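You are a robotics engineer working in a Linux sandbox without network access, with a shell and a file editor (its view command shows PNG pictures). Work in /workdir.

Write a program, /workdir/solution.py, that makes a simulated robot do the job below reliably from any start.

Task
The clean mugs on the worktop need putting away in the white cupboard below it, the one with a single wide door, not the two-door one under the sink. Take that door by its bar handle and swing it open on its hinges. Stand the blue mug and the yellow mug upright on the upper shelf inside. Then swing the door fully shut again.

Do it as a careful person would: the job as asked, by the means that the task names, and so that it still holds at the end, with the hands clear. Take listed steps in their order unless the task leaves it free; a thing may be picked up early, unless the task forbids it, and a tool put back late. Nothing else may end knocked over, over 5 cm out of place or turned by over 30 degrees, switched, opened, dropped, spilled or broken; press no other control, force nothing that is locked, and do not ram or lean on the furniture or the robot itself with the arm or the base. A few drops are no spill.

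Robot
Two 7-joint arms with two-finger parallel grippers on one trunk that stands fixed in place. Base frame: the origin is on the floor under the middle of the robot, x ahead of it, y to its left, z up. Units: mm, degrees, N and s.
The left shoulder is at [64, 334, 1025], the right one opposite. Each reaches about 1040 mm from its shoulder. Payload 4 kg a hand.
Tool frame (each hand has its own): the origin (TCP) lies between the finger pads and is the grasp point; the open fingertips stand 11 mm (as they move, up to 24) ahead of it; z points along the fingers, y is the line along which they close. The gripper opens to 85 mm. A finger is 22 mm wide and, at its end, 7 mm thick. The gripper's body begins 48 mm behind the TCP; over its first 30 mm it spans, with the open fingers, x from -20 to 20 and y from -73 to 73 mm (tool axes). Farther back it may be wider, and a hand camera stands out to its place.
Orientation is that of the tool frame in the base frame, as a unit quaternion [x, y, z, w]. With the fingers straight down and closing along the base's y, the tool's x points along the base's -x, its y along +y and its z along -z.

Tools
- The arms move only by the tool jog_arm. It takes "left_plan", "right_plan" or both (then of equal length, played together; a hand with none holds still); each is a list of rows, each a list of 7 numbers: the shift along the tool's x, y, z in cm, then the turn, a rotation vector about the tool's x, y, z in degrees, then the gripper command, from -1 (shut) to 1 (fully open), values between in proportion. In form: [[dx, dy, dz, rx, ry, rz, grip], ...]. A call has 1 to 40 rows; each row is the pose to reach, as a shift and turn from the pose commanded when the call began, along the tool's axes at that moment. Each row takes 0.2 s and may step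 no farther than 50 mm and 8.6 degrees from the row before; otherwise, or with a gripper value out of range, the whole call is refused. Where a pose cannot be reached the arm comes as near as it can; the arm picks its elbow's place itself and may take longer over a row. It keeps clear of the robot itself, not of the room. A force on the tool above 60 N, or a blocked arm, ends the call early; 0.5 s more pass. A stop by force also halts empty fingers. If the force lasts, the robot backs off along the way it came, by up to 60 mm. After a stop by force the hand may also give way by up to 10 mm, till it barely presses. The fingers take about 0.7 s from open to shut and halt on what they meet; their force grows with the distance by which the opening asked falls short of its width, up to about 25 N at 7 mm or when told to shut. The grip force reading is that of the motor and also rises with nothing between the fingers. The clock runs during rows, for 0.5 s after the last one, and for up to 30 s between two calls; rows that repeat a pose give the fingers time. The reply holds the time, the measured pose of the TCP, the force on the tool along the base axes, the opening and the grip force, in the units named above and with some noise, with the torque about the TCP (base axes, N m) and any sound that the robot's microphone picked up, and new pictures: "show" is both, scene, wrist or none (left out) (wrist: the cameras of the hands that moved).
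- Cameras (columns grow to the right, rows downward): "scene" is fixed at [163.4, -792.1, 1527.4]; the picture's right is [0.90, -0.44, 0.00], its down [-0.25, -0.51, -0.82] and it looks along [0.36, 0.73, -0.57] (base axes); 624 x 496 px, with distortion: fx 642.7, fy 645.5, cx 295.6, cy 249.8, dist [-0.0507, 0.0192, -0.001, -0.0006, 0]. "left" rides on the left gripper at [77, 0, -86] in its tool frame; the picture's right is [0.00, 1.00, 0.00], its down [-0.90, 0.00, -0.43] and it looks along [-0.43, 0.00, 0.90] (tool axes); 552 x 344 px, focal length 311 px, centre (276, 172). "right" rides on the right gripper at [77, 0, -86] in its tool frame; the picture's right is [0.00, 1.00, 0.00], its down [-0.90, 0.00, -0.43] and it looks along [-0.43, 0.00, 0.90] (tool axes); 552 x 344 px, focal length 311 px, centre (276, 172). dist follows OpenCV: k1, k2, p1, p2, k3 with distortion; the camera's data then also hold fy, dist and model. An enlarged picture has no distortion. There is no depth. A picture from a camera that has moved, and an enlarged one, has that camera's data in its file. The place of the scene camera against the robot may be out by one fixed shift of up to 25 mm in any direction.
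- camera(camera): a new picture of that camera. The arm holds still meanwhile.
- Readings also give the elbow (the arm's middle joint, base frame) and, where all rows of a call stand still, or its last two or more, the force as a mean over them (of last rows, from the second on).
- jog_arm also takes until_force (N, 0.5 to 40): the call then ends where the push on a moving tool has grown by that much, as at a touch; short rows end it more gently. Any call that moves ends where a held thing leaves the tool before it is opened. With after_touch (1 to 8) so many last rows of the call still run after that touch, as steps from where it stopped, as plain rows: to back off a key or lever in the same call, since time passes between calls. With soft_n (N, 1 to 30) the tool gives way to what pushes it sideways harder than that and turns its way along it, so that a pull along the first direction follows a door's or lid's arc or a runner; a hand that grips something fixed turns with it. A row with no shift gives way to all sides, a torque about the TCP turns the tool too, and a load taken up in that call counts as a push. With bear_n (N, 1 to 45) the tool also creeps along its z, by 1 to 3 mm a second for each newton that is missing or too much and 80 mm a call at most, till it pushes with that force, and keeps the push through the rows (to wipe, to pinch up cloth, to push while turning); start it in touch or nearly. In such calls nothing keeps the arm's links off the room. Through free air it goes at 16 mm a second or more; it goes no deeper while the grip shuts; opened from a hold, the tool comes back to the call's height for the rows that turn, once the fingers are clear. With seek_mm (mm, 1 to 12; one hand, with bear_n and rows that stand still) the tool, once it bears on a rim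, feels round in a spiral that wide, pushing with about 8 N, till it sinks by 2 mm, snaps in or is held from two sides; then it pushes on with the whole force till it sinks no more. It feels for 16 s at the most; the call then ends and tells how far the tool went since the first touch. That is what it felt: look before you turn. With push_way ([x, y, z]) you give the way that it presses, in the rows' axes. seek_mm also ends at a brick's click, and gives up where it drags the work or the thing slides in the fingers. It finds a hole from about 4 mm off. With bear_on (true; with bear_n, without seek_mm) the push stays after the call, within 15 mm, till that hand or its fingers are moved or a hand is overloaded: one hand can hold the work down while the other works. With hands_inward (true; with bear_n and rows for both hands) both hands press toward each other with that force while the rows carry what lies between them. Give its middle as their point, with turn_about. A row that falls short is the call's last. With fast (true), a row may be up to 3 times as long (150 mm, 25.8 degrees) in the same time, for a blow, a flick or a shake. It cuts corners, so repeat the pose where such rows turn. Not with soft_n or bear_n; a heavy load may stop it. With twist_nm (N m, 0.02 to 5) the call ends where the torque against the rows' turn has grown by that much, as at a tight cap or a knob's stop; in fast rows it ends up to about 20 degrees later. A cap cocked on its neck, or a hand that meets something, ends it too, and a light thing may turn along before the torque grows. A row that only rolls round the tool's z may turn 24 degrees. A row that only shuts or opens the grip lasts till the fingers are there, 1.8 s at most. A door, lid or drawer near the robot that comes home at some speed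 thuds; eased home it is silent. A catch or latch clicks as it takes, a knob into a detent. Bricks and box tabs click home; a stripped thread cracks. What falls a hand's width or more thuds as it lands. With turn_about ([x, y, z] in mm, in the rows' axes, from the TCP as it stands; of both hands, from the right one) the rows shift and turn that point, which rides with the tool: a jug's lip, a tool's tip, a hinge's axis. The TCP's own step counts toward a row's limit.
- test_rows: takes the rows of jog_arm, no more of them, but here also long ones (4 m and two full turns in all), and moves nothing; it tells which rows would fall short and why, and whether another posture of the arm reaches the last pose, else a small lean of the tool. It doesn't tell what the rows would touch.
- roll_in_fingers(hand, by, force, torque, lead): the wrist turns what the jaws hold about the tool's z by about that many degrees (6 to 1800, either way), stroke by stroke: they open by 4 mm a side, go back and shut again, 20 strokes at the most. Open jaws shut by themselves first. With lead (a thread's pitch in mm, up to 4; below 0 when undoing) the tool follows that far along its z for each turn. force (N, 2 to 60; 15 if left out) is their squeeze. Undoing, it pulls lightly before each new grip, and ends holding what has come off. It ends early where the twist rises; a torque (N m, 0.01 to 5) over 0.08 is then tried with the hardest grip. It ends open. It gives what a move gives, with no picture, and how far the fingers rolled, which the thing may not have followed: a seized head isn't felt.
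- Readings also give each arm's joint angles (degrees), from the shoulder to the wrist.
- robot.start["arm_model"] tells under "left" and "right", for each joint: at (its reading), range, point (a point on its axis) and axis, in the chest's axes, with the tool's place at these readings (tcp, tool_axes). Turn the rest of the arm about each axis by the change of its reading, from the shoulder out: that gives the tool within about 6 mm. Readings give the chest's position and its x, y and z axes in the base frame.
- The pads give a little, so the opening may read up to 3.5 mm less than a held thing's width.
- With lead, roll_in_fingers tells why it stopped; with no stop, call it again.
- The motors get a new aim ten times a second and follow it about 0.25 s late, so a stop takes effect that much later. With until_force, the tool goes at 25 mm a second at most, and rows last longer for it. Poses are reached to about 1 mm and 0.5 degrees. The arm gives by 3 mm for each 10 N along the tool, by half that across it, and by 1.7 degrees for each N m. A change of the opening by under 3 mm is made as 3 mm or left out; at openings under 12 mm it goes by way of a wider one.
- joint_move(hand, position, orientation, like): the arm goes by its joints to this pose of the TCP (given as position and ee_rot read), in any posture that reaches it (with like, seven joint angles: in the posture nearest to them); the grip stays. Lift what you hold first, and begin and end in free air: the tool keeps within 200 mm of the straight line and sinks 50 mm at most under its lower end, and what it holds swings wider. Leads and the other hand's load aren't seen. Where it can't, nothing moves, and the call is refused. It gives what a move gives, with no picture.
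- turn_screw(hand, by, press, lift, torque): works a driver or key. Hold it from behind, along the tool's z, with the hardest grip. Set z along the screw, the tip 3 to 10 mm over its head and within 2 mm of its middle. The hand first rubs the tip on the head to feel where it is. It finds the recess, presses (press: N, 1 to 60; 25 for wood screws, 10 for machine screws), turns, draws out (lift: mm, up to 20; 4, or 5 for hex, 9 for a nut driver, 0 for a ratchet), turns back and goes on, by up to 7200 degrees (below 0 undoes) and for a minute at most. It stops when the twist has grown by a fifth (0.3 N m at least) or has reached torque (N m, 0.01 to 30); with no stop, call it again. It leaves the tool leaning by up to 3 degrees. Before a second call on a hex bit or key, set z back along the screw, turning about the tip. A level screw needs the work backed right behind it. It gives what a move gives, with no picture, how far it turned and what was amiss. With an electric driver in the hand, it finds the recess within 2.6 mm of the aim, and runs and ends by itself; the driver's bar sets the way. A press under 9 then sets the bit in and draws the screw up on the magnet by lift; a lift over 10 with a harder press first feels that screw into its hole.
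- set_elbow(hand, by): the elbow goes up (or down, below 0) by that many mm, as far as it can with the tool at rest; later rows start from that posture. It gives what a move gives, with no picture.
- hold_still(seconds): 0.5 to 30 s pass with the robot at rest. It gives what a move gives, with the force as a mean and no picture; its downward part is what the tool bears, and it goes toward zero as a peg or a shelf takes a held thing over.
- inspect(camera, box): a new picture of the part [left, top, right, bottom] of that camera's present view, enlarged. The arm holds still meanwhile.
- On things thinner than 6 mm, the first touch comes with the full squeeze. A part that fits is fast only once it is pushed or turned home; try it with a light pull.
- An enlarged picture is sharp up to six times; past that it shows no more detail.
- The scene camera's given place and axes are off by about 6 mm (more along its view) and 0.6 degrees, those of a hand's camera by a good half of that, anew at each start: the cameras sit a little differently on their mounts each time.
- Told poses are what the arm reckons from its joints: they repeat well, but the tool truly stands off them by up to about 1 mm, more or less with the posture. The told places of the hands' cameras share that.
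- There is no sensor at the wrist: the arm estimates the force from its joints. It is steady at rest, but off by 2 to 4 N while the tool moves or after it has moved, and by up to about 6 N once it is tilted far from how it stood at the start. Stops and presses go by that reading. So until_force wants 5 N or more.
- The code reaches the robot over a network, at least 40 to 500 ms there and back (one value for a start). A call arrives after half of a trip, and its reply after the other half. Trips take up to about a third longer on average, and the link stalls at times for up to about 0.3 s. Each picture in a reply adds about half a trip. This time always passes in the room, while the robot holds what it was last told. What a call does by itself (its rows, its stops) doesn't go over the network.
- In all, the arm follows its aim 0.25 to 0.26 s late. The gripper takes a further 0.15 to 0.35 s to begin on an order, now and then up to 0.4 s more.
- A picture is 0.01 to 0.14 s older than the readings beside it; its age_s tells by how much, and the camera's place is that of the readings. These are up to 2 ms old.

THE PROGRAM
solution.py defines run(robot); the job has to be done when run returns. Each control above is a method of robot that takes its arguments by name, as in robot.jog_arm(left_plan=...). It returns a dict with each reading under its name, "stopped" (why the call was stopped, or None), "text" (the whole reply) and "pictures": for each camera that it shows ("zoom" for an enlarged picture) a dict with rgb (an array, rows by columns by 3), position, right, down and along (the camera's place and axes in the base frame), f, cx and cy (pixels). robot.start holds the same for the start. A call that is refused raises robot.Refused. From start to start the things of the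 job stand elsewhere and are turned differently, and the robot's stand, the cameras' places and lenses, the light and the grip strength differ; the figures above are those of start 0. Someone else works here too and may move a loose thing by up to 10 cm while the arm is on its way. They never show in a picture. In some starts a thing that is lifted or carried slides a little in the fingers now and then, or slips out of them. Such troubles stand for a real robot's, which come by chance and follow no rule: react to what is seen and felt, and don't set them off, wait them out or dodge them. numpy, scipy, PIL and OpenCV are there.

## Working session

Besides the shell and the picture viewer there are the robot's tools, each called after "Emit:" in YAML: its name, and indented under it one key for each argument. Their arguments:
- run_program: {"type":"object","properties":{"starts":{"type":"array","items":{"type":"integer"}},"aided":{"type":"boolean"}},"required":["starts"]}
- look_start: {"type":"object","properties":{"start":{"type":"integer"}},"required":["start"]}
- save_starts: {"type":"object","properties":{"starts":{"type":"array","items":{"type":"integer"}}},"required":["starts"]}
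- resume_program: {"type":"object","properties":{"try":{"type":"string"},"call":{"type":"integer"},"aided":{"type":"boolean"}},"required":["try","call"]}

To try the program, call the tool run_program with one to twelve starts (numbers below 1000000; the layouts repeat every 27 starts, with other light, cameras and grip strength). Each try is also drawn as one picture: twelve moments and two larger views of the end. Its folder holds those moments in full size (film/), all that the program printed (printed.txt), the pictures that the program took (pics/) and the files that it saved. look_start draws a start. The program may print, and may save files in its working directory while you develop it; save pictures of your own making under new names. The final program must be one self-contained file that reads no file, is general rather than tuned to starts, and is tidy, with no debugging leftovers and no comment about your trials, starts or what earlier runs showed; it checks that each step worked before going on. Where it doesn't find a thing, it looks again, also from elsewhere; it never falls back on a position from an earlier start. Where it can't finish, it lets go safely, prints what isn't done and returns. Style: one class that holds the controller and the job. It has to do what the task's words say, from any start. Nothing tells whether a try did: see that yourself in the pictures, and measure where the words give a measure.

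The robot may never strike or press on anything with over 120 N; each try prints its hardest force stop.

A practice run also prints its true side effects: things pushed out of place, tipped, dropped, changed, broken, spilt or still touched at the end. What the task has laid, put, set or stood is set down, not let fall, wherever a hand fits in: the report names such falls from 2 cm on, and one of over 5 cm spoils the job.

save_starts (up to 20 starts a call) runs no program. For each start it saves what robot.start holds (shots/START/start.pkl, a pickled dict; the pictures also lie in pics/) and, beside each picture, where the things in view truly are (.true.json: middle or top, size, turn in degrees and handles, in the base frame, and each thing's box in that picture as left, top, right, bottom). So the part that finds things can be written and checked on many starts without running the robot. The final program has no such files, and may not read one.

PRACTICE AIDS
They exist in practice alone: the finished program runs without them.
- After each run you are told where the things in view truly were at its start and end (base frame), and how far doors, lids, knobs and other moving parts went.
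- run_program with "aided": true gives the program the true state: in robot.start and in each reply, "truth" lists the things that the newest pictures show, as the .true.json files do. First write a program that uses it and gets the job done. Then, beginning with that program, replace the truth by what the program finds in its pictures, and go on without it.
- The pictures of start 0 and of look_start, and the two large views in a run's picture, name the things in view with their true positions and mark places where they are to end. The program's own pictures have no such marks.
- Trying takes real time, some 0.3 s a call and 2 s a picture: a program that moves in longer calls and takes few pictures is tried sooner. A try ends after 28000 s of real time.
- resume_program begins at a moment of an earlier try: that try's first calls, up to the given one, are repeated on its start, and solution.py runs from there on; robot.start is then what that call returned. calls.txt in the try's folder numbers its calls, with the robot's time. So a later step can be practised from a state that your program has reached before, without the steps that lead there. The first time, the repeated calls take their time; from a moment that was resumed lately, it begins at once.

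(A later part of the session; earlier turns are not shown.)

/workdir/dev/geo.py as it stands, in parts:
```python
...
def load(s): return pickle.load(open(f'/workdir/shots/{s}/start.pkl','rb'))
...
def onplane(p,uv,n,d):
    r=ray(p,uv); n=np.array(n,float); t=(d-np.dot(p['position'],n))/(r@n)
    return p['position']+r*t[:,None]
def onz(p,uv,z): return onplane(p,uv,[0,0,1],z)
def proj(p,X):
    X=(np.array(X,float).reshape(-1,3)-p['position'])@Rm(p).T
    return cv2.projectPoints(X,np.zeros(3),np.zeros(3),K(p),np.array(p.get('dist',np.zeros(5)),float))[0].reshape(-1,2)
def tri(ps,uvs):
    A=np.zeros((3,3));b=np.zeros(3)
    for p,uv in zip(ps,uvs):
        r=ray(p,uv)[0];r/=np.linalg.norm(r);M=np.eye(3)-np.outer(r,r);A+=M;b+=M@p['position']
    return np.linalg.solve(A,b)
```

View /workdir/dev/s1.png

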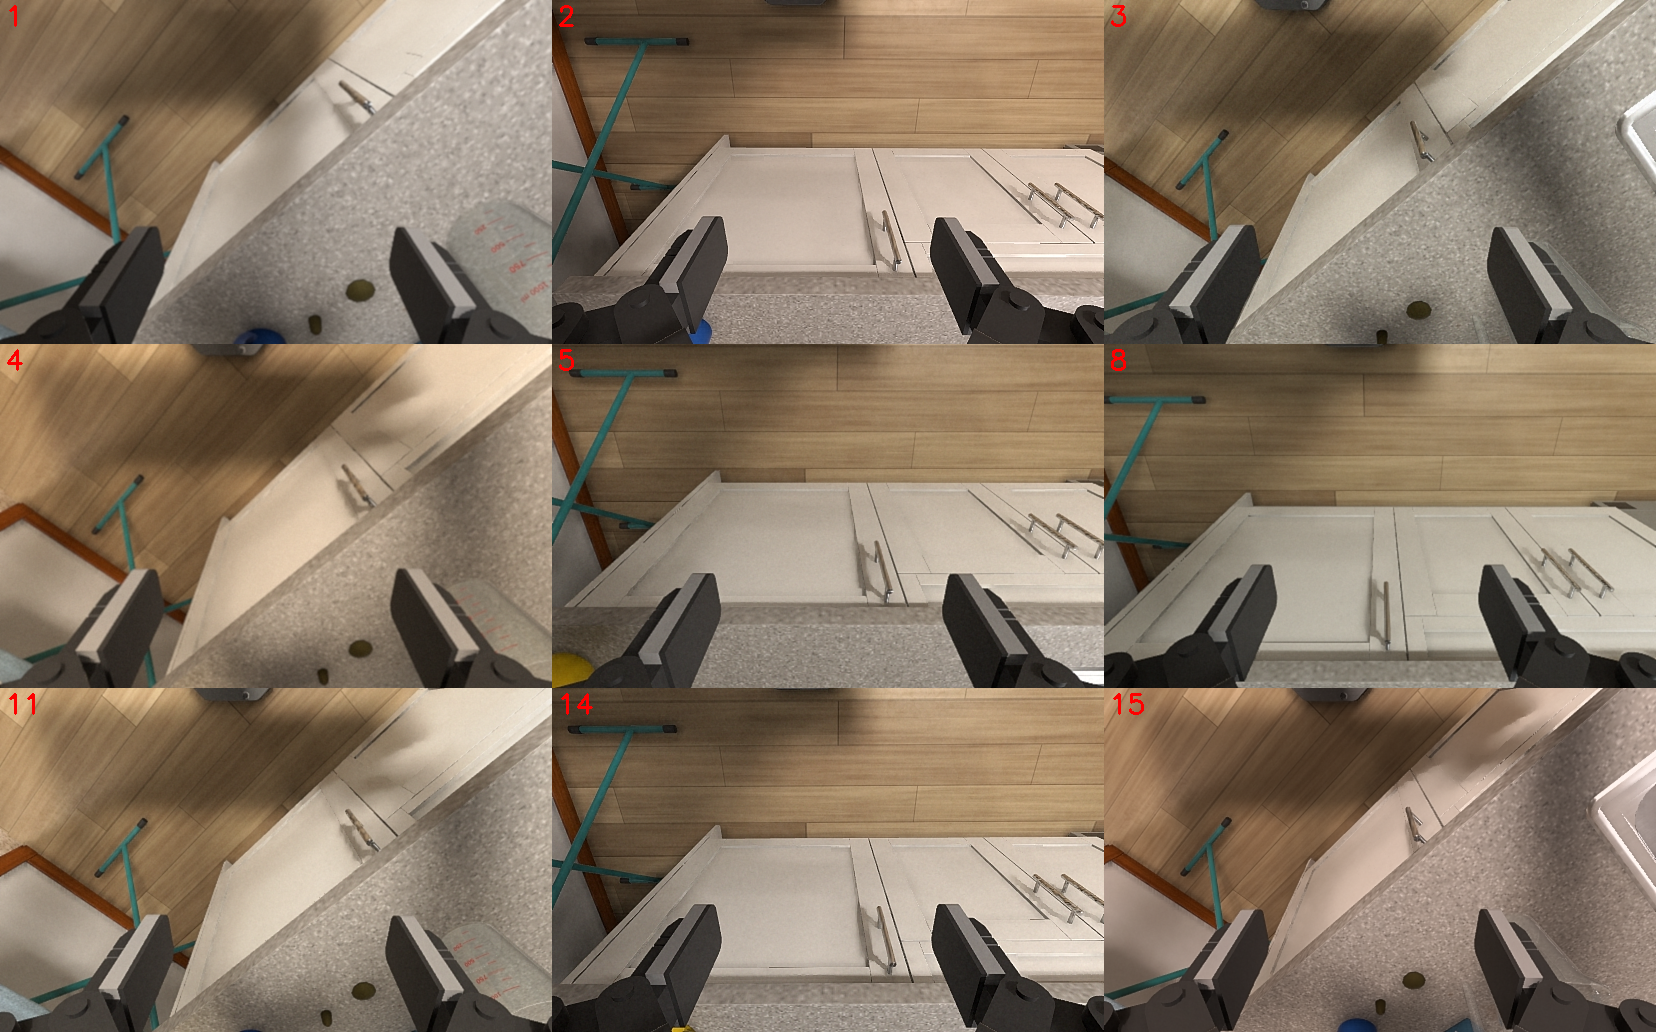

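```bash
cd /workdir; cat > dev/base.py <<'E'
import numpy as np, cv2, pickle
from scipy.spatial.transform import Rotation as Rot
np.set_printoptions(precision=1,suppress=True,linewidth=200)
def frame(heading,tilt,up):
    h,t=np.radians([heading,tilt])
    z=np.array([np.cos(h)*np.cos(t),np.sin(h)*np.cos(t),-np.sin(t)])
    x=np.array([np.cos(h)*np.sin(t),np.sin(h)*np.sin(t),np.cos(t)])*(1 if up else -1)
    return np.c_[x,np.cross(z,x),z]
class B:
    def __init__(s,robot):
        s.r=robot; s.st=robot.start; s.grip={'left':1.,'right':1.}; s.n=0
    def pose(s,h): return np.array(s.st[h+'_position'],float),Rot.from_quat(s.st[h+'_ee_rot']).as_matrix()
    def rep(s,h,tag=''):
        st=s.st
        print(tag,h,'t',st['time'],'p',st[h+'_position'],'F',st[h+'_ft_force'],'T',st[h+'_ft_torque'],'w',st[h+'_grip_width'],st[h+'_finger_force'],'q',st[h+'_joint angles'],'el',st[h+'_elbow'],'STOP' if st['stopped'] else '',st['stopped'] or '')
    def path(s,h,way,step=40,turn=7,grip=None,**kw):
        if grip is not None: s.grip[h]=grip
        p,R=s.pose(h); poses=[]
        for q,Q in way:
            q=np.array(q,float); rv=Rot.from_matrix(R.T@Q).as_rotvec()
            n=int(max(1,np.ceil(np.linalg.norm(q-p)/step),np.ceil(np.degrees(np.linalg.norm(rv))/turn)))
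            poses+=[(p+(q-p)*k/n,R@Rot.from_rotvec(rv*k/n).as_matrix()) for k in range(1,n+1)]
            p,R=q,Q
        while poses:
            part,poses=poses[:20],poses[20:]
            p,R=s.pose(h)
            rows=[[*(R.T@(q-p)/10),*Rot.from_matrix(R.T@Q).as_rotvec(degrees=True),s.grip[h]] for q,Q in part]
            s.st=s.r.jog_arm(**{h+'_plan':[[float(v) for v in r] for r in rows]},**kw)
            s.rep(h,'path')
            if s.st['stopped']: return False
        return True
    def setgrip(s,h,g):
        s.grip[h]=g; s.st=s.r.jog_arm(**{h+'_plan':[[0,0,0,0,0,0,g]]*3}); s.rep(h,'grip')
    def jm(s,h,p,R,like=None):
        kw={} if like is None else {'like':[float(v) for v in like]}
        try:
            s.st=s.r.joint_move(hand=h,position=[float(v) for v in p],orientation=[float(v) for v in Rot.from_matrix(R).as_quat()],**kw); s.rep(h,'jm'); return True
        except s.r.Refused as e: print('refused',e); return False
    def pic(s,c,name):
        r=s.r.camera(camera=c); p=r['pictures'][c]
        pickle.dump(p,open(name+'.pkl','wb')); cv2.imwrite(name+'.png',p['rgb'][:,:,::-1]); return p
    def zoom(s,c,box,name):
        r=s.r.inspect(camera=c,box=box); p=r['pictures']['zoom']
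        pickle.dump(p,open(name+'.pkl','wb')); cv2.imwrite(name+'.png',p['rgb'][:,:,::-1]); return p
    def door(s):
        for t in s.r.start['truth']:
            if 'pivot' in t:
                s.P=np.array(t['pivot'],float); s.P[2]=0
                d=np.array(t['handles'][0])-s.P; s.a=np.degrees(np.arctan2(d[1],d[0]))-93.88-t['now']
        a=np.radians(s.a); s.u=np.array([-np.sin(a),np.cos(a),0]); s.nn=np.array([-np.cos(a),-np.sin(a),0])
    def W(s,u,n,z): return s.P+u*s.u+n*s.nn+np.array([0,0,z])
    def H(s,th,z,out=0):
        t=np.radians(th); m=38+out
        return s.W(560*np.cos(t)-m*np.sin(t),560*np.sin(t)+m*np.cos(t),z)
E
cat > dev/e1.py <<'E'
def run(robot):
    b=B(robot); print(robot.start['truth']); b.door(); print(b.a,b.P)
    b.path('right',[([300,-500,1250],frame(-30,90,0))])
    b.pic('right','r_board')
    b.path('right',[([330,-560,1150],frame(-30,90,0))])
    b.pic('right','r_board2')
    b.path('left',[([450,150,1050],frame(0,70,0))]); b.pic('left','l_a')
    b.path('left',[(b.H(0,900,150),frame(b.a,55,0))]); b.pic('left','l_b')
    b.path('left',[(b.H(0,800,100)+b.u*60,frame(b.a,55,0))]); b.pic('left','l_c')
    R=frame(b.a,60,0)
    b.path('left',[(b.H(0,780)-R[:,2]*80,R)],grip=0.0); b.pic('left','l_d')
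    b.path('left',[(b.H(0,780),R)],step=15); b.pic('left','l_e'); b.pic('scene','s_e')
    b.setgrip('left',-1); print(b.st['text'])
    for th in (0.5,1,1.5,2,3,4,6,10):
        b.path('left',[(b.H(th,780),frame(b.a+th*.5,60+th*.3,0))],step=10); print(th,[l for l in b.st['text'].split('\n') if 'sound' in l.lower()])
    for th in range(20,70,10):
        b.path('left',[(b.H(t,780),frame(b.a+t*.7,60+t*.35,0)) for t in np.arange(th-8,th+.1,2)],step=25)
        b.pic('scene','s_%d'%th)
    b.setgrip('left',0)
    p,R=b.pose('left'); b.path('left',[(p-R[:,2]*150,R)]); b.pic('left','l_f')
    b.path('left',[([400,150,1050],frame(0,80,0))])
    b.path('left',[([480,150,850],frame(-10,50,0))]); b.pic('left','l_g')
    b.path('left',[([560,120,700],frame(-10,35,0))]); b.pic('left','l_h')
    b.path('left',[([560,200,800],frame(-20,55,0))]); b.pic('left','l_i'); b.pic('scene','s_end')
E
cat dev/base.py dev/e1.py > solution.py
```

```text
(no output)
```

Emit:
run_program:
  starts: [0]
  aided: true

```text
start 0: the program ran to its end; ended at 52 s after 45 calls; force stops 0; side effects: none; picture: runs/003_start0/film.png
truly, at the start (base frame, mm): laundry counter cupboard door middle [777.0, -60.0, 510.0], turned to 0.0 degrees (shut 0.0, open 94.0); mug middle [788.0, -83.0, 957.0], turned -61.0 degrees; mug middle [781.0, -296.0, 957.0], turned 101.0 degrees
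truly, at the end (base frame, mm): laundry counter cupboard door middle [516.0, -198.0, 510.0], turned to 59.3 degrees (shut 0.0, open 94.0); mug middle [788.0, -83.0, 957.0], turned -61.0 degrees; laundry counter cupboard top shelf top [1065.0, -61.0, 520.0], turned -90.0 degrees; mug middle [781.0, -296.0, 957.0], turned 101.0 degrees; iron heat dial middle [290.0, -665.0, 958.0], turned to 0.0 degrees (shut 0.0, open 270.0); iron middle [290.0, -650.0, 955.0], turned -90.0 degrees; linen napkin middle [608.0, -651.0, 880.0], its own corners [[775.0, -492.0, 880.0], [470.0, -487.0, 880.0], [453.0, -794.0, 880.0], [758.0, -799.0, 880.0]], 100% lying open; thimble middle [888.0, -40.0, 921.0], turned 180.0 degrees
truly, parts that move: laundry counter cupboard door turns from 0 (shut) to 94 (open) degrees: 0 at the start, 0 to 59.3 on the way, 59.3 at the end; iron heat dial turns from 0 (shut) to 270 (open) degrees: 0 at the start, 0 to 0 on the way, 0 at the end; right laundry counter sink cupboard door turns from 0 (shut) to 94 (open) degrees: 0 at the start, 0 to 0 on the way, 0 at the end; ultrasonic cleaner start key slides from 0 (shut) to 2 (open) mm: -0 at the start, -0 to -0 on the way, -0 at the end
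 5.2, 30.1] T [0.08, -0.12, 0.02] w 12.1 24.1 q [17.3, 49.1, 3.2, 93.2, 30.1, 12.0, 134.7] el [364.9, 240.9, 1299.9]  
3 []
path left t 23.0 p [690.7, 198.2, 779.6] F [2.3, 4.8, 29.8] T [0.22, 0.18, 0.04] w 12.1 24.9 q [18.4, 48.4, 4.5, 95.4, 30.1, 10.1, 133.5] el [360.9, 235.9, 1303.9]  
4 []
path left t 24.1 p [670.9, 194.9, 778.9] F [-0.7, 6.1, 31.8] T [0.0, -0.05, -0.16] w 12.1 24.8 q [21.3, 47.3, 6.7, 98.0, 29.4, 10.0, 131.0] el [351.0, 222.9, 1310.0]  
6 []
path left t 25.6 p [630.4, 186.2, 777.6] F [-0.5, 5.4, 30.2] T [0.07, 0.4, -0.14] w 11.5 24.9 q [26.5, 45.0, 10.5, 104.3, 28.6, 7.6, 126.9] el [330.0, 202.2, 1321.2]  
10 []
path left t 27.3 p [538.3, 154.0, 776.0] F [-1.9, 3.3, 21.5] T [-0.28, -0.01, -0.36] w 12.1 24.0 q [42.0, 41.9, 17.8, 112.8, 23.1, 11.2, 113.6] el [273.1, 145.1, 1337.1]  
path left t 29.3 p [452.7, 107.0, 774.8] F [-5.4, -2.0, 4.3] T [0.0, -2.58, -0.12] w 11.5 24.9 q [56.4, 40.2, 21.7, 116.7, 11.7, 16.4, 107.8] el [215.9, 106.0, 1345.1]  
path left t 31.5 p [378.2, 47.7, 774.7] F [2.9, 3.2, 5.4] T [-0.12, 0.0, 0.04] w 11.5 24.8 q [67.8, 39.9, 21.2, 115.0, 6.1, 24.5, 94.8] el [168.2, 81.0, 1345.8]  
path left t 33.5 p [313.0, -25.2, 775.8] F [-0.5, -3.2, -21.9] T [1.91, -0.95, -0.01] w 12.1 24.3 q [75.4, 41.1, 18.4, 108.3, 0.4, 33.0, 83.4] el [136.1, 62.0, 1341.1]  
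path left t 35.6 p [261.7, -108.6, 777.6] F [-6.6, 4.0, -23.1] T [0.6, -1.3, -0.04] w 12.1 25.0 q [82.3, 46.3, 18.3, 94.1, -5.2, 45.7, 72.9] el [106.1, 27.9, 1314.0]  
grip left t 38.8 p [262.7, -111.3, 780.4] F [0.0, -0.4, 4.9] T [-0.3, -0.11, -0.07] w 42.8 0.1 q [82.2, 46.1, 18.1, 93.7, -5.1, 46.0, 72.7] el [107.0, 29.0, 1314.9]  
path left t 41.1 p [248.8, -127.6, 936.6] F [-0.6, -1.1, 1.1] T [0.0, -0.14, -0.11] w 42.8 0.1 q [83.3, 33.3, 18.7, 83.1, -2.7, 67.9, 72.2] el [93.0, 99.0, 1374.9]  
path left t 44.6 p [398.7, 149.9, 1050.5] F [-0.6, -1.4, 1.1] T [0.09, -0.12, -0.11] w 42.8 0.0 q [51.2, 4.5, 21.0, 102.3, 3.8, 64.8, 147.9] el [86.1, 306.1, 1443.9]  
path left t 47.1 p [480.4, 150.3, 850.6] F [-1.3, -0.1, 0.6] T [-0.41, -0.19, -0.01] w 42.8 0.1 q [65.3, 34.2, 44.8, 140.5, 18.7, -26.3, 136.3] el [166.9, 115.0, 1370.3]  
path left t 49.3 p [559.8, 120.5, 699.9] F [-1.0, -0.1, 0.4] T [-0.38, -0.09, 0.31] w 42.8 0.0 q [62.6, 76.9, 36.3, 129.3, -8.5, -60.6, 131.2] el [254.9, -31.1, 1117.0]  
path left t 51.5 p [559.8, 199.3, 800.4] F [-2.6, 0.5, 0.1] T [-0.24, -0.26, -0.06] w 42.8 0.0 q [29.0, 39.3, 23.7, 127.5, 41.9, -26.7, 140.8] el [297.1, 205.1, 1349.0]
```

```bash
cd /workdir; ls runs/003_start0 runs/003_start0/pics | head -80; head -c 7000 runs/003_start0/printed.txt; cat > dev/mont.py <<'E'
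import sys,cv2,numpy as np,os
out,n=sys.argv[1],int(sys.argv[2]); ims=[cv2.imread(f) for f in sys.argv[3:]]
H=max(i.shape[0] for i in ims);W=max(i.shape[1] for i in ims)
L=[]
for i,f in zip(ims,sys.argv[3:]):
    c=np.zeros((H,W,3),np.uint8);c[:i.shape[0],:i.shape[1]]=i;cv2.putText(c,os.path.basename(f)[:-4],(4,16),0,0.55,(0,0,255),1);L.append(c)
while len(L)%n:L.append(np.zeros_like(L[0]))
cv2.imwrite(out,np.vstack([np.hstack(L[i:i+n]) for i in range(0,len(L),n)]))
E
cd runs/003_start0; python3 ../../dev/mont.py ../../dev/m.png 3 r_board.png r_board2.png l_a.png l_b.png l_c.png l_d.png l_e.png l_f.png l_g.png l_h.png l_i.png
```

```text
runs/003_start0:
calls.txt
film
film.png
l_a.pkl
l_a.png
l_b.pkl
l_b.png
l_c.pkl
l_c.png
l_d.pkl
l_d.png
l_e.pkl
l_e.png
l_f.pkl
l_f.png
l_g.pkl
l_g.png
l_h.pkl
l_h.png
l_i.pkl
l_i.png
pics
printed.txt
r_board.pkl
r_board.png
r_board2.pkl
r_board2.png
s_20.pkl
s_20.png
s_30.pkl
s_30.png
s_40.pkl
s_40.png
s_50.pkl
s_50.png
s_60.pkl
s_60.png
s_e.pkl
s_e.png
s_end.pkl
s_end.png
solution.py

runs/003_start0/pics:
000_left.json
000_left.png
000_right.json
000_right.png
000_scene.json
000_scene.png
002_right.json
002_right.png
004_right.json
004_right.png
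007_left.json
007_left.png
009_left.json
009_left.png
012_left.json
012_left.png
014_left.json
014_left.png
016_left.json
016_left.png
017_scene.json
017_scene.png
030_scene.json
030_scene.png
032_scene.json
032_scene.png
034_scene.json
034_scene.png
036_scene.json
036_scene.png
038_scene.json
038_scene.png
042_left.json
042_left.png
046_left.json
[{'name': 'laundry counter cupboard door', 'centre': [777.0, -60.0, 510.0], 'handles': [[730.0, 202.0, 746.0]], 'moves': 'turns', 'axis': [0.0, 0.0, 1.0], 'pivot': [768.0, -358.0, 509.0], 'now': 0.0, 'shut_open': [0.0, 94.0]}, {'name': 'mug', 'centre': [788.0, -83.0, 957.0], 'size': [116.0, 78.0, 95.0], 'yaw': -61.0, 'tilt': 0, 'foot_top_z': [910.0, 1005.0], 'handles': [[814.0, -130.0, 965.0]]}, {'name': 'mug', 'centre': [781.0, -296.0, 957.0], 'size': [116.0, 78.0, 95.0], 'yaw': 101.0, 'tilt': 0, 'foot_top_z': [910.0, 1005.0], 'handles': [[771.0, -243.0, 965.0]]}]
0.0019768877262293927 [ 768. -358.    0.]
path right t 3.0 p [301.2, -499.5, 1250.3] F [-1.5, -2.7, -0.5] T [0.12, -0.12, -0.15] w 85.1 0.1 q [53.7, -8.9, 75.5, 70.1, 9.0, 111.9, 175.0] el [32.9, -383.0, 1440.9]  
path right t 4.8 p [329.7, -560.4, 1150.1] F [-0.5, -3.8, 1.7] T [0.38, 0.08, 0.04] w 85.1 0.1 q [74.8, -24.4, 84.8, 83.1, 24.6, 98.6, 163.4] el [27.1, -494.9, 1411.1]  
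path left t 6.6 p [449.7, 150.1, 1049.7] F [0.4, -1.3, 1.7] T [0.02, 0.02, 0.1] w 85.1 0.1 q [39.1, 5.4, 8.0, 103.7, 11.4, 54.7, 143.5] el [95.0, 308.8, 1443.9]  
path left t 9.0 p [580.9, 202.6, 901.6] F [-1.9, 0.6, 1.3] T [-0.42, -0.24, -0.11] w 85.1 0.1 q [37.3, 25.7, 22.7, 119.3, 28.2, 3.2, 132.6] el [211.1, 222.9, 1403.0]  
path left t 10.8 p [630.2, 261.5, 799.2] F [-0.4, 1.2, 0.7] T [-0.49, 0.02, -0.2] w 85.1 0.0 q [23.7, 42.1, 19.7, 116.6, 26.1, -12.9, 139.9] el [321.8, 222.0, 1336.1]  
path left t 12.4 p [689.0, 202.7, 849.3] F [-0.3, 1.7, 0.5] T [-0.47, -0.09, -0.1] w 42.5 0.0 q [14.6, 40.7, -0.6, 95.3, 28.0, 17.1, 139.9] el [326.9, 266.0, 1343.9]  
path left t 14.6 p [727.6, 200.3, 785.9] F [-16.5, 0.0, 10.0] T [-0.23, -1.59, 0.48] w 42.5 0.0 q [17.0, 50.2, 4.7, 91.4, 30.1, 8.2, 136.2] el [371.2, 241.0, 1293.0]  
grip left t 17.1 p [728.1, 202.3, 785.5] F [-16.2, 0.5, 8.0] T [-0.28, -1.7, 0.14] w 12.1 24.1 q [17.2, 50.3, 5.2, 91.6, 30.3, 7.7, 136.2] el [371.0, 240.0, 1293.0]  
time: 17.1
left_position: [728.1, 202.3, 785.5]
left_ee_rot: [0.001, 0.96, -0.001, 0.28]
left_ft_force: [-16.2, 0.5, 8.0]
left_mean force: [-15.5, 0.75, 8.71]
left_ft_torque: [-0.28, -1.7, 0.14]
left_grip_width: 12.1
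left_finger_force: 24.1
left_joint angles: [17.2, 50.3, 5.2, 91.6, 30.3, 7.7, 136.2]
left_elbow: [371.0, 240.0, 1293.0]
right_position: [328.8, -561.5, 1150.1]
right_ee_rot: [0.259, 0.966, -0.002, 0.0]
right_ft_force: [-0.4, -3.8, 1.4]
right_mean force: [-0.51, -3.25, 1.6]
right_ft_torque: [0.37, 0.11, 0.0]
right_grip_width: 85.1
right_finger_force: 0.0
right_joint angles: [74.5, -24.3, 84.6, 83.2, 24.7, 98.4, 163.5]
right_elbow: [26.1, -494.1, 1411.1]
left joints allow a turn about the tool's z of: [70.0, -360.0]
chest position: [-0.6, -0.1, 1024.6]
chest axes: [[1.0, 0.0, 0.0006], [0.0, 1.0, 0.0001], [-0.0006, -0.0001, 1.0]]
path left t 18.1 p [726.2, 202.4, 785.7] F [-15.9, 5.6, 10.9] T [-0.95, -2.59, -0.05] w 12.1 25.2 q [16.0, 50.2, 3.3, 90.9, 30.7, 9.7, 136.3] el [372.9, 245.9, 1294.1]  
0.5 []
path left t 19.0 p [723.2, 202.0, 785.5] F [-12.1, 4.3, 19.3] T [-0.11, -2.07, -0.29] w 12.1 24.5 q [14.0, 50.2, 0.2, 89.6, 30.2, 13.0, 138.0] el [375.0, 256.9, 1294.1]  
1 []
path left t 19.9 p [720.7, 201.5, 785.3] F [-3.6, 6.7, 25.5] T [-0.25, -0.97, -0.2] w 12.1 25.1 q [13.5, 50.3, -0.9, 88.6, 29.6, 15.4, 138.3] el [376.1, 259.9, 1293.9]  
1.5 []
path left t 21.0 p [714.0, 200.8, 784.9] F [2.2, 4.8, 28.5] T [0.06, -0.23, -0.07] w 12.1 24.7 q [15.6, 49.7, 1.4, 90.3, 30.0, 14.1, 136.5] el [371.1, 248.9, 1297.0]  
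2 []
path left t 22.1 p [699.8, 199.2, 780.3] F [1.5, 5.2, 30.1] T [0.08, -0.12, 0.02] w 12.1 24.1 q [17.3, 49.1, 3.2, 93.2, 30.1, 12.0, 134.7] el [364.9, 240.9, 1299.9]  
3 []
path left t 23.0 p [690.7, 198.2, 779.6] F [2.3, 4.8, 29.8] T [0.22, 0.18, 0.04] w 12.1 24.9 q [18.4, 48.4, 4.5, 95.4, 30.1, 10.1, 133.5] el [360.9, 235.9, 1303.9]  
4 []
path left t 24.1 p [670.9, 194.9, 778.9] F [-0.7, 6.1, 31.8] T [0.0, -0.05, -0.16] w 12.1 24.8 q [21.3, 47.3, 6.7, 98.0, 29.4, 10.0, 131.0] el [351.0, 222.9, 1310.0]  
6 []
path left t 25.6 p [630.4, 186.2, 777.6] F [-0.5, 5.4, 30.2] T [0.07, 0.4, -0.14] w 11.5 24.9 q [26.5, 45.0, 10.5, 104.3, 28.6, 7.6, 126.9] el [330.0, 202.2, 1321.2]  
10 []
path left t 27.3 p [538.3, 154.0, 776.0] F [-1.9, 3.3, 21.5] T [-0.28, -0.01, -0.36] w 12.1 24.0 q [42.0, 41.9, 17.8, 112.8, 23.1, 11.2, 113.6] el [273.1, 145.1, 1337.1]  
path left t 29.3 p [452.7, 107.0, 774.8] F [-5.4, -2.0, 4.3] T [0.0, -2.58, -0.12] w 11.5 24.9 q [56.4, 40.2, 21.7, 116.7, 11.7, 16.4, 107.8] el [215.9, 106.0, 1345.1]  
path left t 31.5 p [378.2, 47.7, 774.7] F [2.9, 3.2, 5.4] T [-0.12, 0.0, 0.04] w 11.5 24.8 q [67.8, 39.9, 21.2, 115.0, 6.1, 24.5, 94.8] el [168.2, 81.0, 1345.8]  
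path left t 33.5 p [313.0, -25.2, 775.8] F [-0.5, -3.2, -21.9] T [1.91, -0.95, -0.01] w 12.1 24.3 q [75.4, 41.1, 18.4, 108.3, 0.4, 33.0, 83.4] el [136.1, 62.0, 1341.1]  
path left t 35.6 p [261.7, -108.6, 777.6] F [-6.6, 4.0, -23.1] T [0.6, -1.3, -0.04] w 12.1 25.0 q [82.3, 46.3, 18.3, 94.1, -5.2, 45.7, 72.9] el [106.1, 27.9, 1314.0]  
grip left t 38.8 p [262.7, -111.3, 780.4] F [0.0, -0.4, 4.9] T [-0.3, -0.11, -0.07] w 42.8 0.1 q [82.2, 46.1, 18.1, 93.7, -5.1, 46.0, 72.7] el [107.0, 29.0, 1314.9]  
path left t 41.1 p [248.8, -127.6, 936.6] F [-0.6, -1.1, 1.1] T [0.0, -0.14, -0.11] w 42.8 0.1 q [83.3, 33.3, 18.7, 83.1, -2.7, 67.9, 72.2] el [93.0, 99.0, 1374.9]  
path left t 44.6 p [398.7, 149.9, 1050.5] F [-0.6, -1.4, 1.1] T [0.09, -0.12, -0.11] w 42.8 0.0 q [51.2, 4.5, 21.0, 102.3, 3.8, 64.8, 147.9] el [86.1, 306.1, 1443.9]  
path left t 47.1 p [480.4, 150.3, 850.6] F [-1.3, -0.1, 0.6] T [-0.41, -0.19, -0.01] w 42.8 0.1 q [65.3, 34.2, 44.8, 140.5, 18.7, -26.3, 136.3] el [166.9, 115.0, 1370.3]  
path left t 49.3 p [559.8, 120.5, 699.9] F [-1.0, -0.1, 0.4] T [-0.38, -0.09, 0.31] w 42.8 0.0 q [62.6, 76.9, 36.3, 129.3, -8.5, -60.6, 131.2] el [254.9, -31.1, 1117.0]  
path left t 51.5 p [559.8, 199.3, 800.4] F [-2.6, 0.5, 0.1] T [-0.24, -0.26, -0.06] w 42.8 0.0 q [29.0, 39.3, 23.7, 127.5, 41.9, -26.7, 140.8] el [297.1, 205.1, 1349.0]  
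```

View /workdir/dev/m.png

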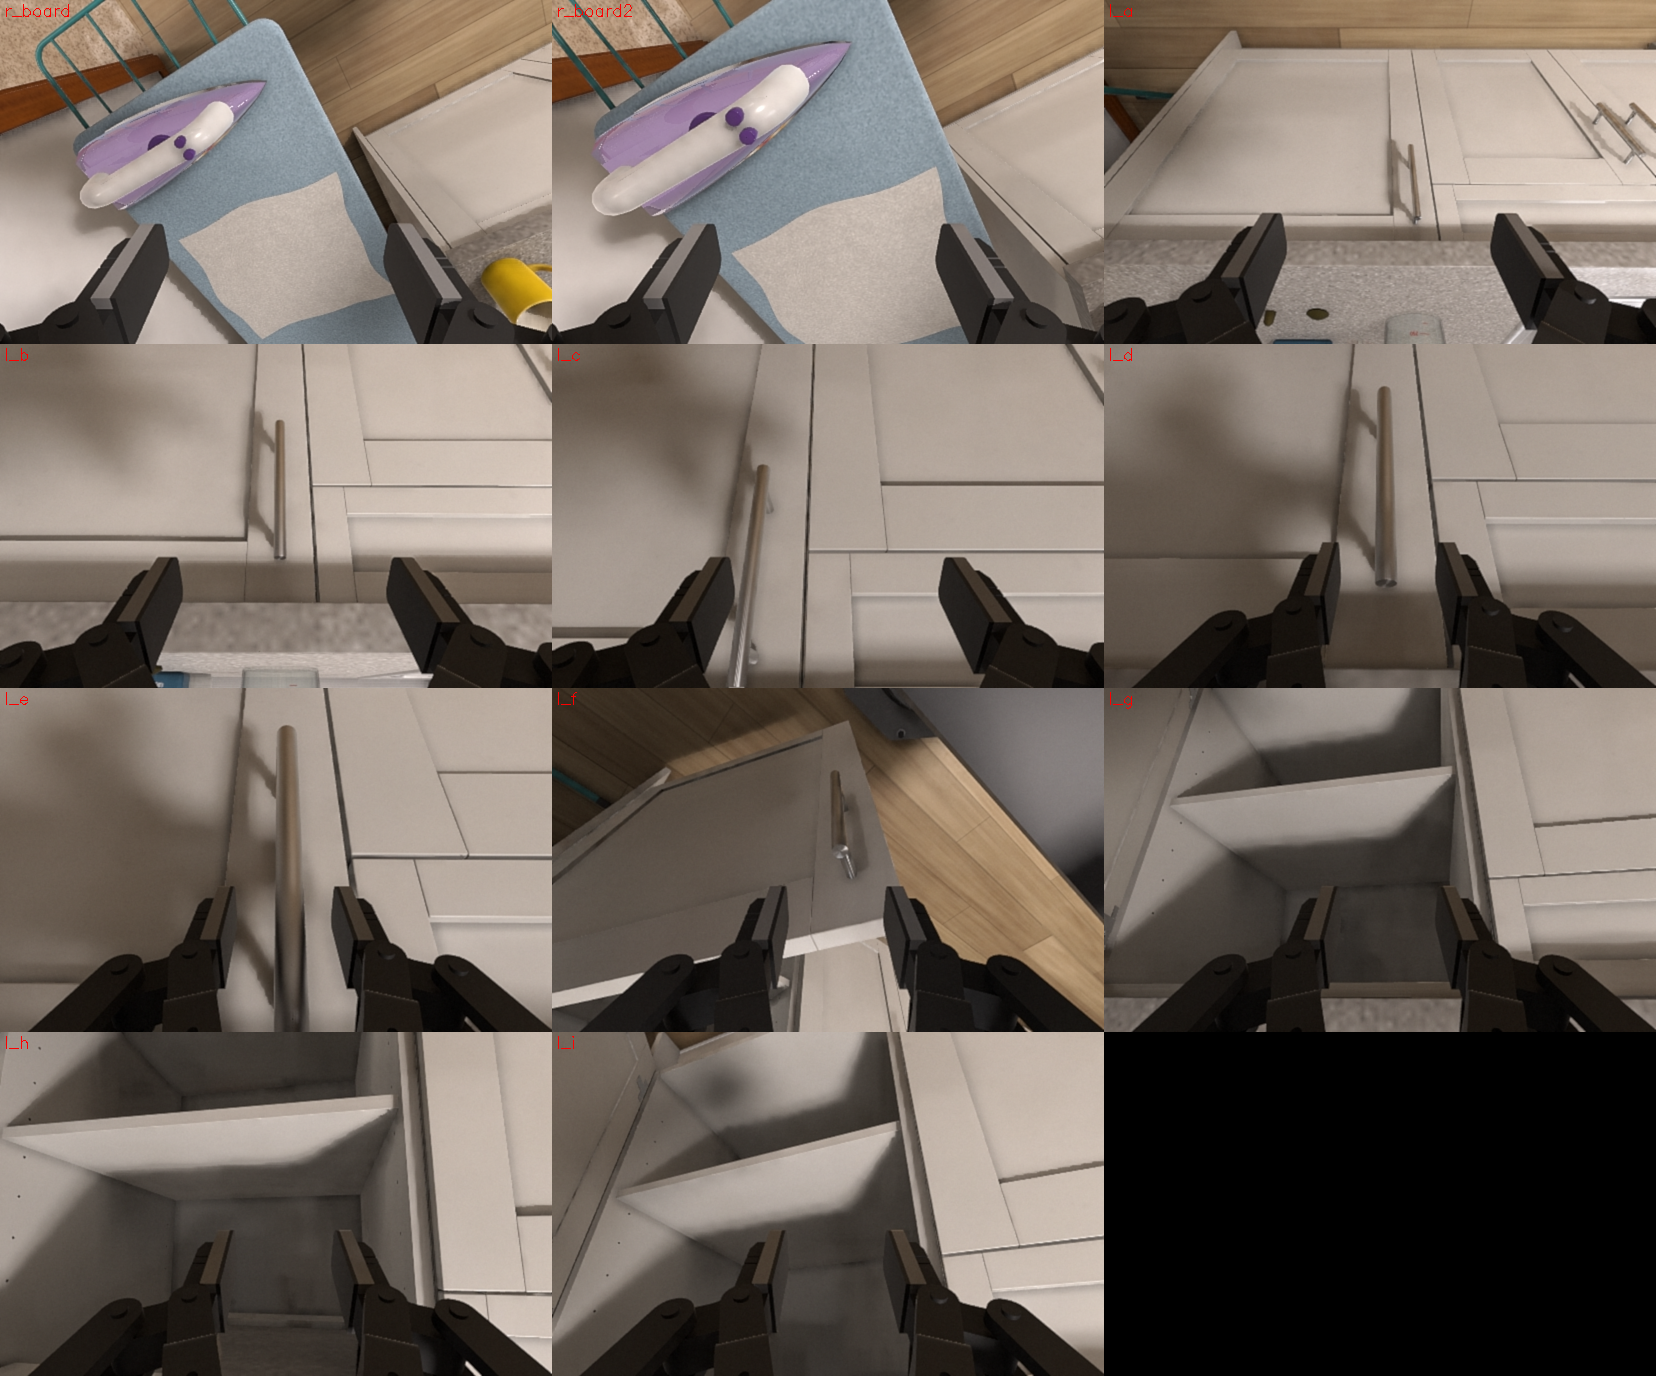

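View /workdir/runs/003_start0/film.png

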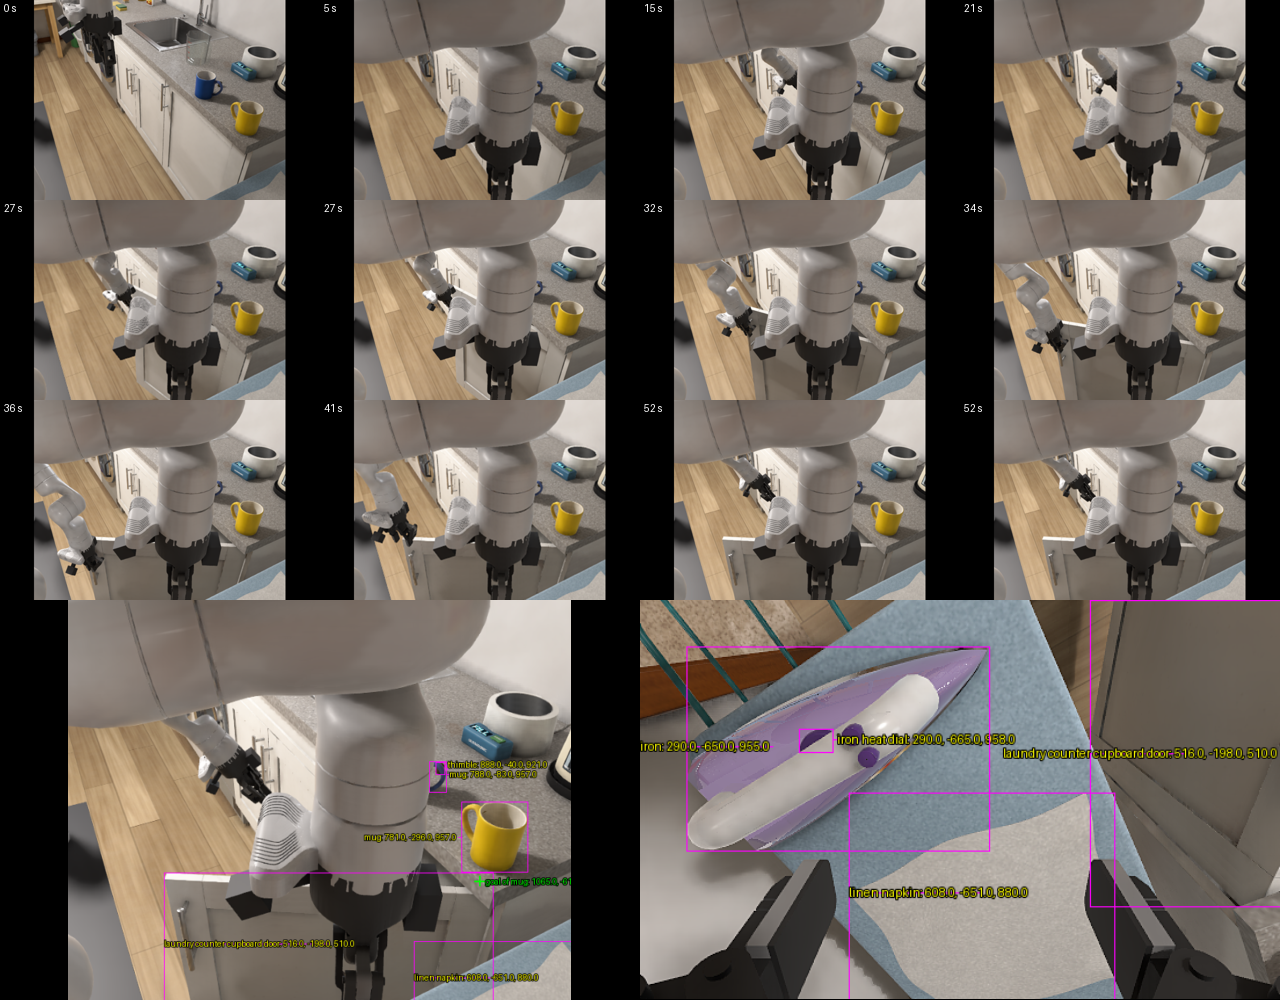

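```bash
cd /workdir/dev; cat > m1.py <<'E'
from geo import *
from scipy.spatial.transform import Rotation as Rot
np.set_printoptions(precision=0,suppress=True)
L=lambda n:pickle.load(open(f'../runs/003_start0/{n}.pkl','rb'))
p=L('s_60')
# hand outline in tool x-z plane
P=np.array([328.8,-561.5,1150.1]);R=Rot.from_quat([0.259,0.966,-0.002,0]).as_matrix()
im=cv2.resize(p['rgb'][:,:,::-1],None,fx=2,fy=2,interpolation=cv2.INTER_CUBIC)
for x in range(-100,141,20):
    a=proj(p,[P+R@[x,0,z] for z in range(-300,21,20)])*2
    cv2.polylines(im,[a.astype(np.int32)],False,(0,255,0) if x else (0,0,255),1); cv2.putText(im,str(x),tuple(a[9].astype(int)),0,.4,(0,255,255))
for z in range(-300,21,20):
    a=proj(p,[P+R@[x,0,z] for x in range(-100,141,20)])*2
    cv2.polylines(im,[a.astype(np.int32)],False,(0,255,0),1); cv2.putText(im,str(z),tuple(a[0].astype(int)),0,.4,(0,255,255))
cv2.imwrite('m.png',im[150:,200:1100])
print('cam in tool',R.T@(p['position']-P))
b,c,d=L('l_b'),L('l_c'),L('l_d')
print('bar bottom',tri([b,c,d],[(280,76),(763-552,465-344),(1384-1104,387-344)]))
print('bar top',onplane(b,[(280,214)],[1,0,0],730),onplane(d,[(1385-1104,583-344)],[1,0,0],730))
print('post',onplane(c,[(770-552,510-344),(754-552,660-344)],[1,0,0],768))
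print('gap',onplane(b,[(303,2),(318,256)],[1,0,0],768))
a=L('l_a')
print('worktop edges',tri([a,b],[(1414-1104,241),(280,603-344)]),onz(a,[(280,241)],872),onz(a,[(280,266)],910),onz(b,[(280,603-344)],872),onz(b,[(280,653-344)],910))
g,h,i=L('l_g'),L('l_h'),L('l_i')
print('shelf',onz(g,[(1172-1104,805-688),(1451-1104,772-688)],520),onz(h,[(3,1137-1032),(393,1108-1032)],520),onz(i,[(618-552,1199-1032),(895-552,1131-1032)],520))
f=L('l_f')
print('plate',onz(f,[(905-552,0),(1100-552,915-688)],740))
print('door top',onz(f,[(2,1007-688),(885-552,932-688),(882-552,918-688)],868))
r=L('r_board'); print('board',onz(r,[(290,30),(380,215),(265,18)],880))
print('door low corner',onplane(a,[(1412-1104,50),(1240-1104,47),(1231-1104,32)],[1,0,0],768))
E
python3 m1.py
```

```text
cam in tool [  27. -284. -376.]
bar bottom [728. 206. 656.]
bar top [[730. 206. 825.]] [[730. 205. 824.]]
post [[768. 208. 678.]
 [768. 208. 806.]]
gap [[768. 244. 454.]
 [768. 243. 853.]]
worktop edges [733. 202. 863.] [[717. 155. 872.]] [[715. 154. 910.]] [[700. 205. 872.]] [[655. 204. 910.]]
shelf [[ 796. -318.  520.]
 [ 793.  214.  520.]] [[ 792. -314.  520.]
 [ 797.  214.  520.]] [[ 802. -322.  520.]
 [ 798.  213.  520.]]
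plate [[ 159. -127.  740.]
 [ 161.  230.  740.]]
door top [[ 504. -193.  868.]
 [ 271.  -57.  868.]
 [ 264.  -68.  868.]]
board [[ 248. -450.  880.]
 [ 583. -456.  880.]
 [ 219. -472.  880.]]
door low corner [[ 768.  247.  152.]
 [ 768. -296.  132.]
 [ 768. -366.   11.]]
```

View /workdir/dev/m.png

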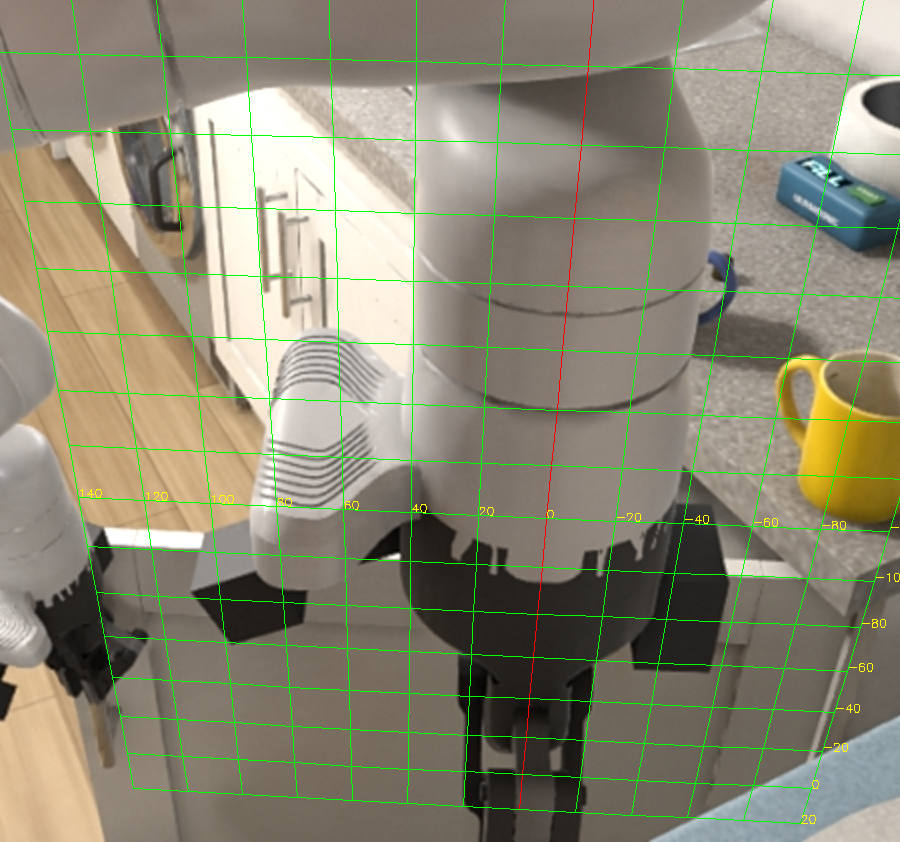

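```bash
cd /workdir; cat >> dev/base.py <<'E'
    def fk(s,h,q):
        m=s.r.start['arm_model'][h]; R=np.eye(3); t=np.array(s.r.start['chest position'],float); pts=[];ax=[]
        for i in range(7):
            a=np.array(m['axis'][i]);p=np.array(m['point'][i]); pts.append(R@p+t); ax.append(R@a)
            Q=Rot.from_rotvec(a*np.radians(q[i]-m['at'][i])).as_matrix(); t=t+R@(p-Q@p); R=R@Q
        return R@np.array(m['tcp'])+t,R@np.array(m['tool_axes']).T,np.array(pts),np.array(ax)
    def ik(s,h,P,R,q):
        q=np.array(q,float); lim=np.array(s.r.start['arm_model'][h]['range'])
        for _ in range(150):
            p,Q,pts,ax=s.fk(h,q); e=np.r_[(P-p)/300,Rot.from_matrix(R@Q.T).as_rotvec()]
            if np.linalg.norm(e)<1e-3: break
            J=np.vstack([np.cross(ax,p-pts).T/300,ax.T]); d=J.T@np.linalg.solve(J@J.T+1e-3*np.eye(6),e)
            q=np.clip(q+np.degrees(d)*min(1,.3/np.abs(d).max()),lim[:,0]+2,lim[:,1]-2)
        return q,np.linalg.norm(e)
    def go(s,h,P,R):
        P=np.array(P,float); w=P-310*R[:,2]-[64,334 if h=='left' else -334,0]; az=np.degrees(np.arctan2(w[1],w[0]))*(-1 if h=='left' else 1)
        q,e=s.ik(h,P,R,[az,35,0,80,0,20,0]); print('like',q,e); return s.jm(h,P,R,q)
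E
cat > dev/e2.py <<'E'
def run(robot):
    b=B(robot); b.door()
    Y=np.array([781,-296,0.]); Bl=np.array([788,-83,0.]); Z=np.array([0,0,1.])
    b.path('left',[([300,350,1200],frame(0,90,0))])
    b.go('right',[560,-300,1150],frame(0,45,1)); b.pic('right','a')
    R=frame(11,0,1); b.path('right',[([600,-320,1000],frame(11,10,1)),([590,-320,945],R)]); b.pic('right','b'); b.zoom('right',[200,40,360,170],'bz')
    R=frame(11,45,1); b.path('right',[([600,-320,1100],R),(Y+Z*985-R[:,2]*130,R)]); b.pic('right','c')
    # rim pinch on the right side
    G=Y+Z*993-np.array([-np.sin(np.radians(11)),np.cos(np.radians(11)),0])*33
    b.path('right',[(G-R[:,2]*60,R)],grip=-0.1); b.path('right',[(G,R)],step=10); b.pic('right','d')
    b.setgrip('right',-1); b.pic('right','e')
    b.path('right',[(G+Z*40,R)],step=10); p=robot.camera(camera='right'); print(p['truth']); b.pic('right','f'); b.zoom('scene',[440,170,620,350],'fz')
    print(robot.test_rows(right_plan=[[0,0,40,0,0,0,-1],[0,0,0,0,0,0,-1],[0,0,-20,0,0,170,-1]]))
    b.path('right',[(G+Z*-5,R)],step=10,until_force=6); print(b.st['text'])
    b.setgrip('right',-0.1); b.path('right',[(G-R[:,2]*130,R)],grip=-0.1); b.setgrip('right',1)
    # body grasp of blue
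    R=frame(-10,30,1); G=Bl+Z*968
    b.path('right',[(G-R[:,2]*130+Z*50,R),(G-R[:,2]*110,R)]); b.pic('right','g')
    b.path('right',[(G,R)],step=10); b.pic('right','h'); b.setgrip('right',-1)
    b.path('right',[(G+Z*40,R)],step=10); p=robot.camera(camera='right'); print(p['truth']); b.pic('right','i'); b.zoom('scene',[300,100,500,300],'iz')
    b.st=robot.hold_still(seconds=1); print(b.st['text'])
    b.path('right',[(G+Z*-8,R)],step=10,until_force=6); b.setgrip('right',1);b.path('right',[(G-R[:,2]*110,R)]); b.pic('right','j')
E
cat dev/base.py dev/e2.py > solution.py
```

```text
(no output)
```

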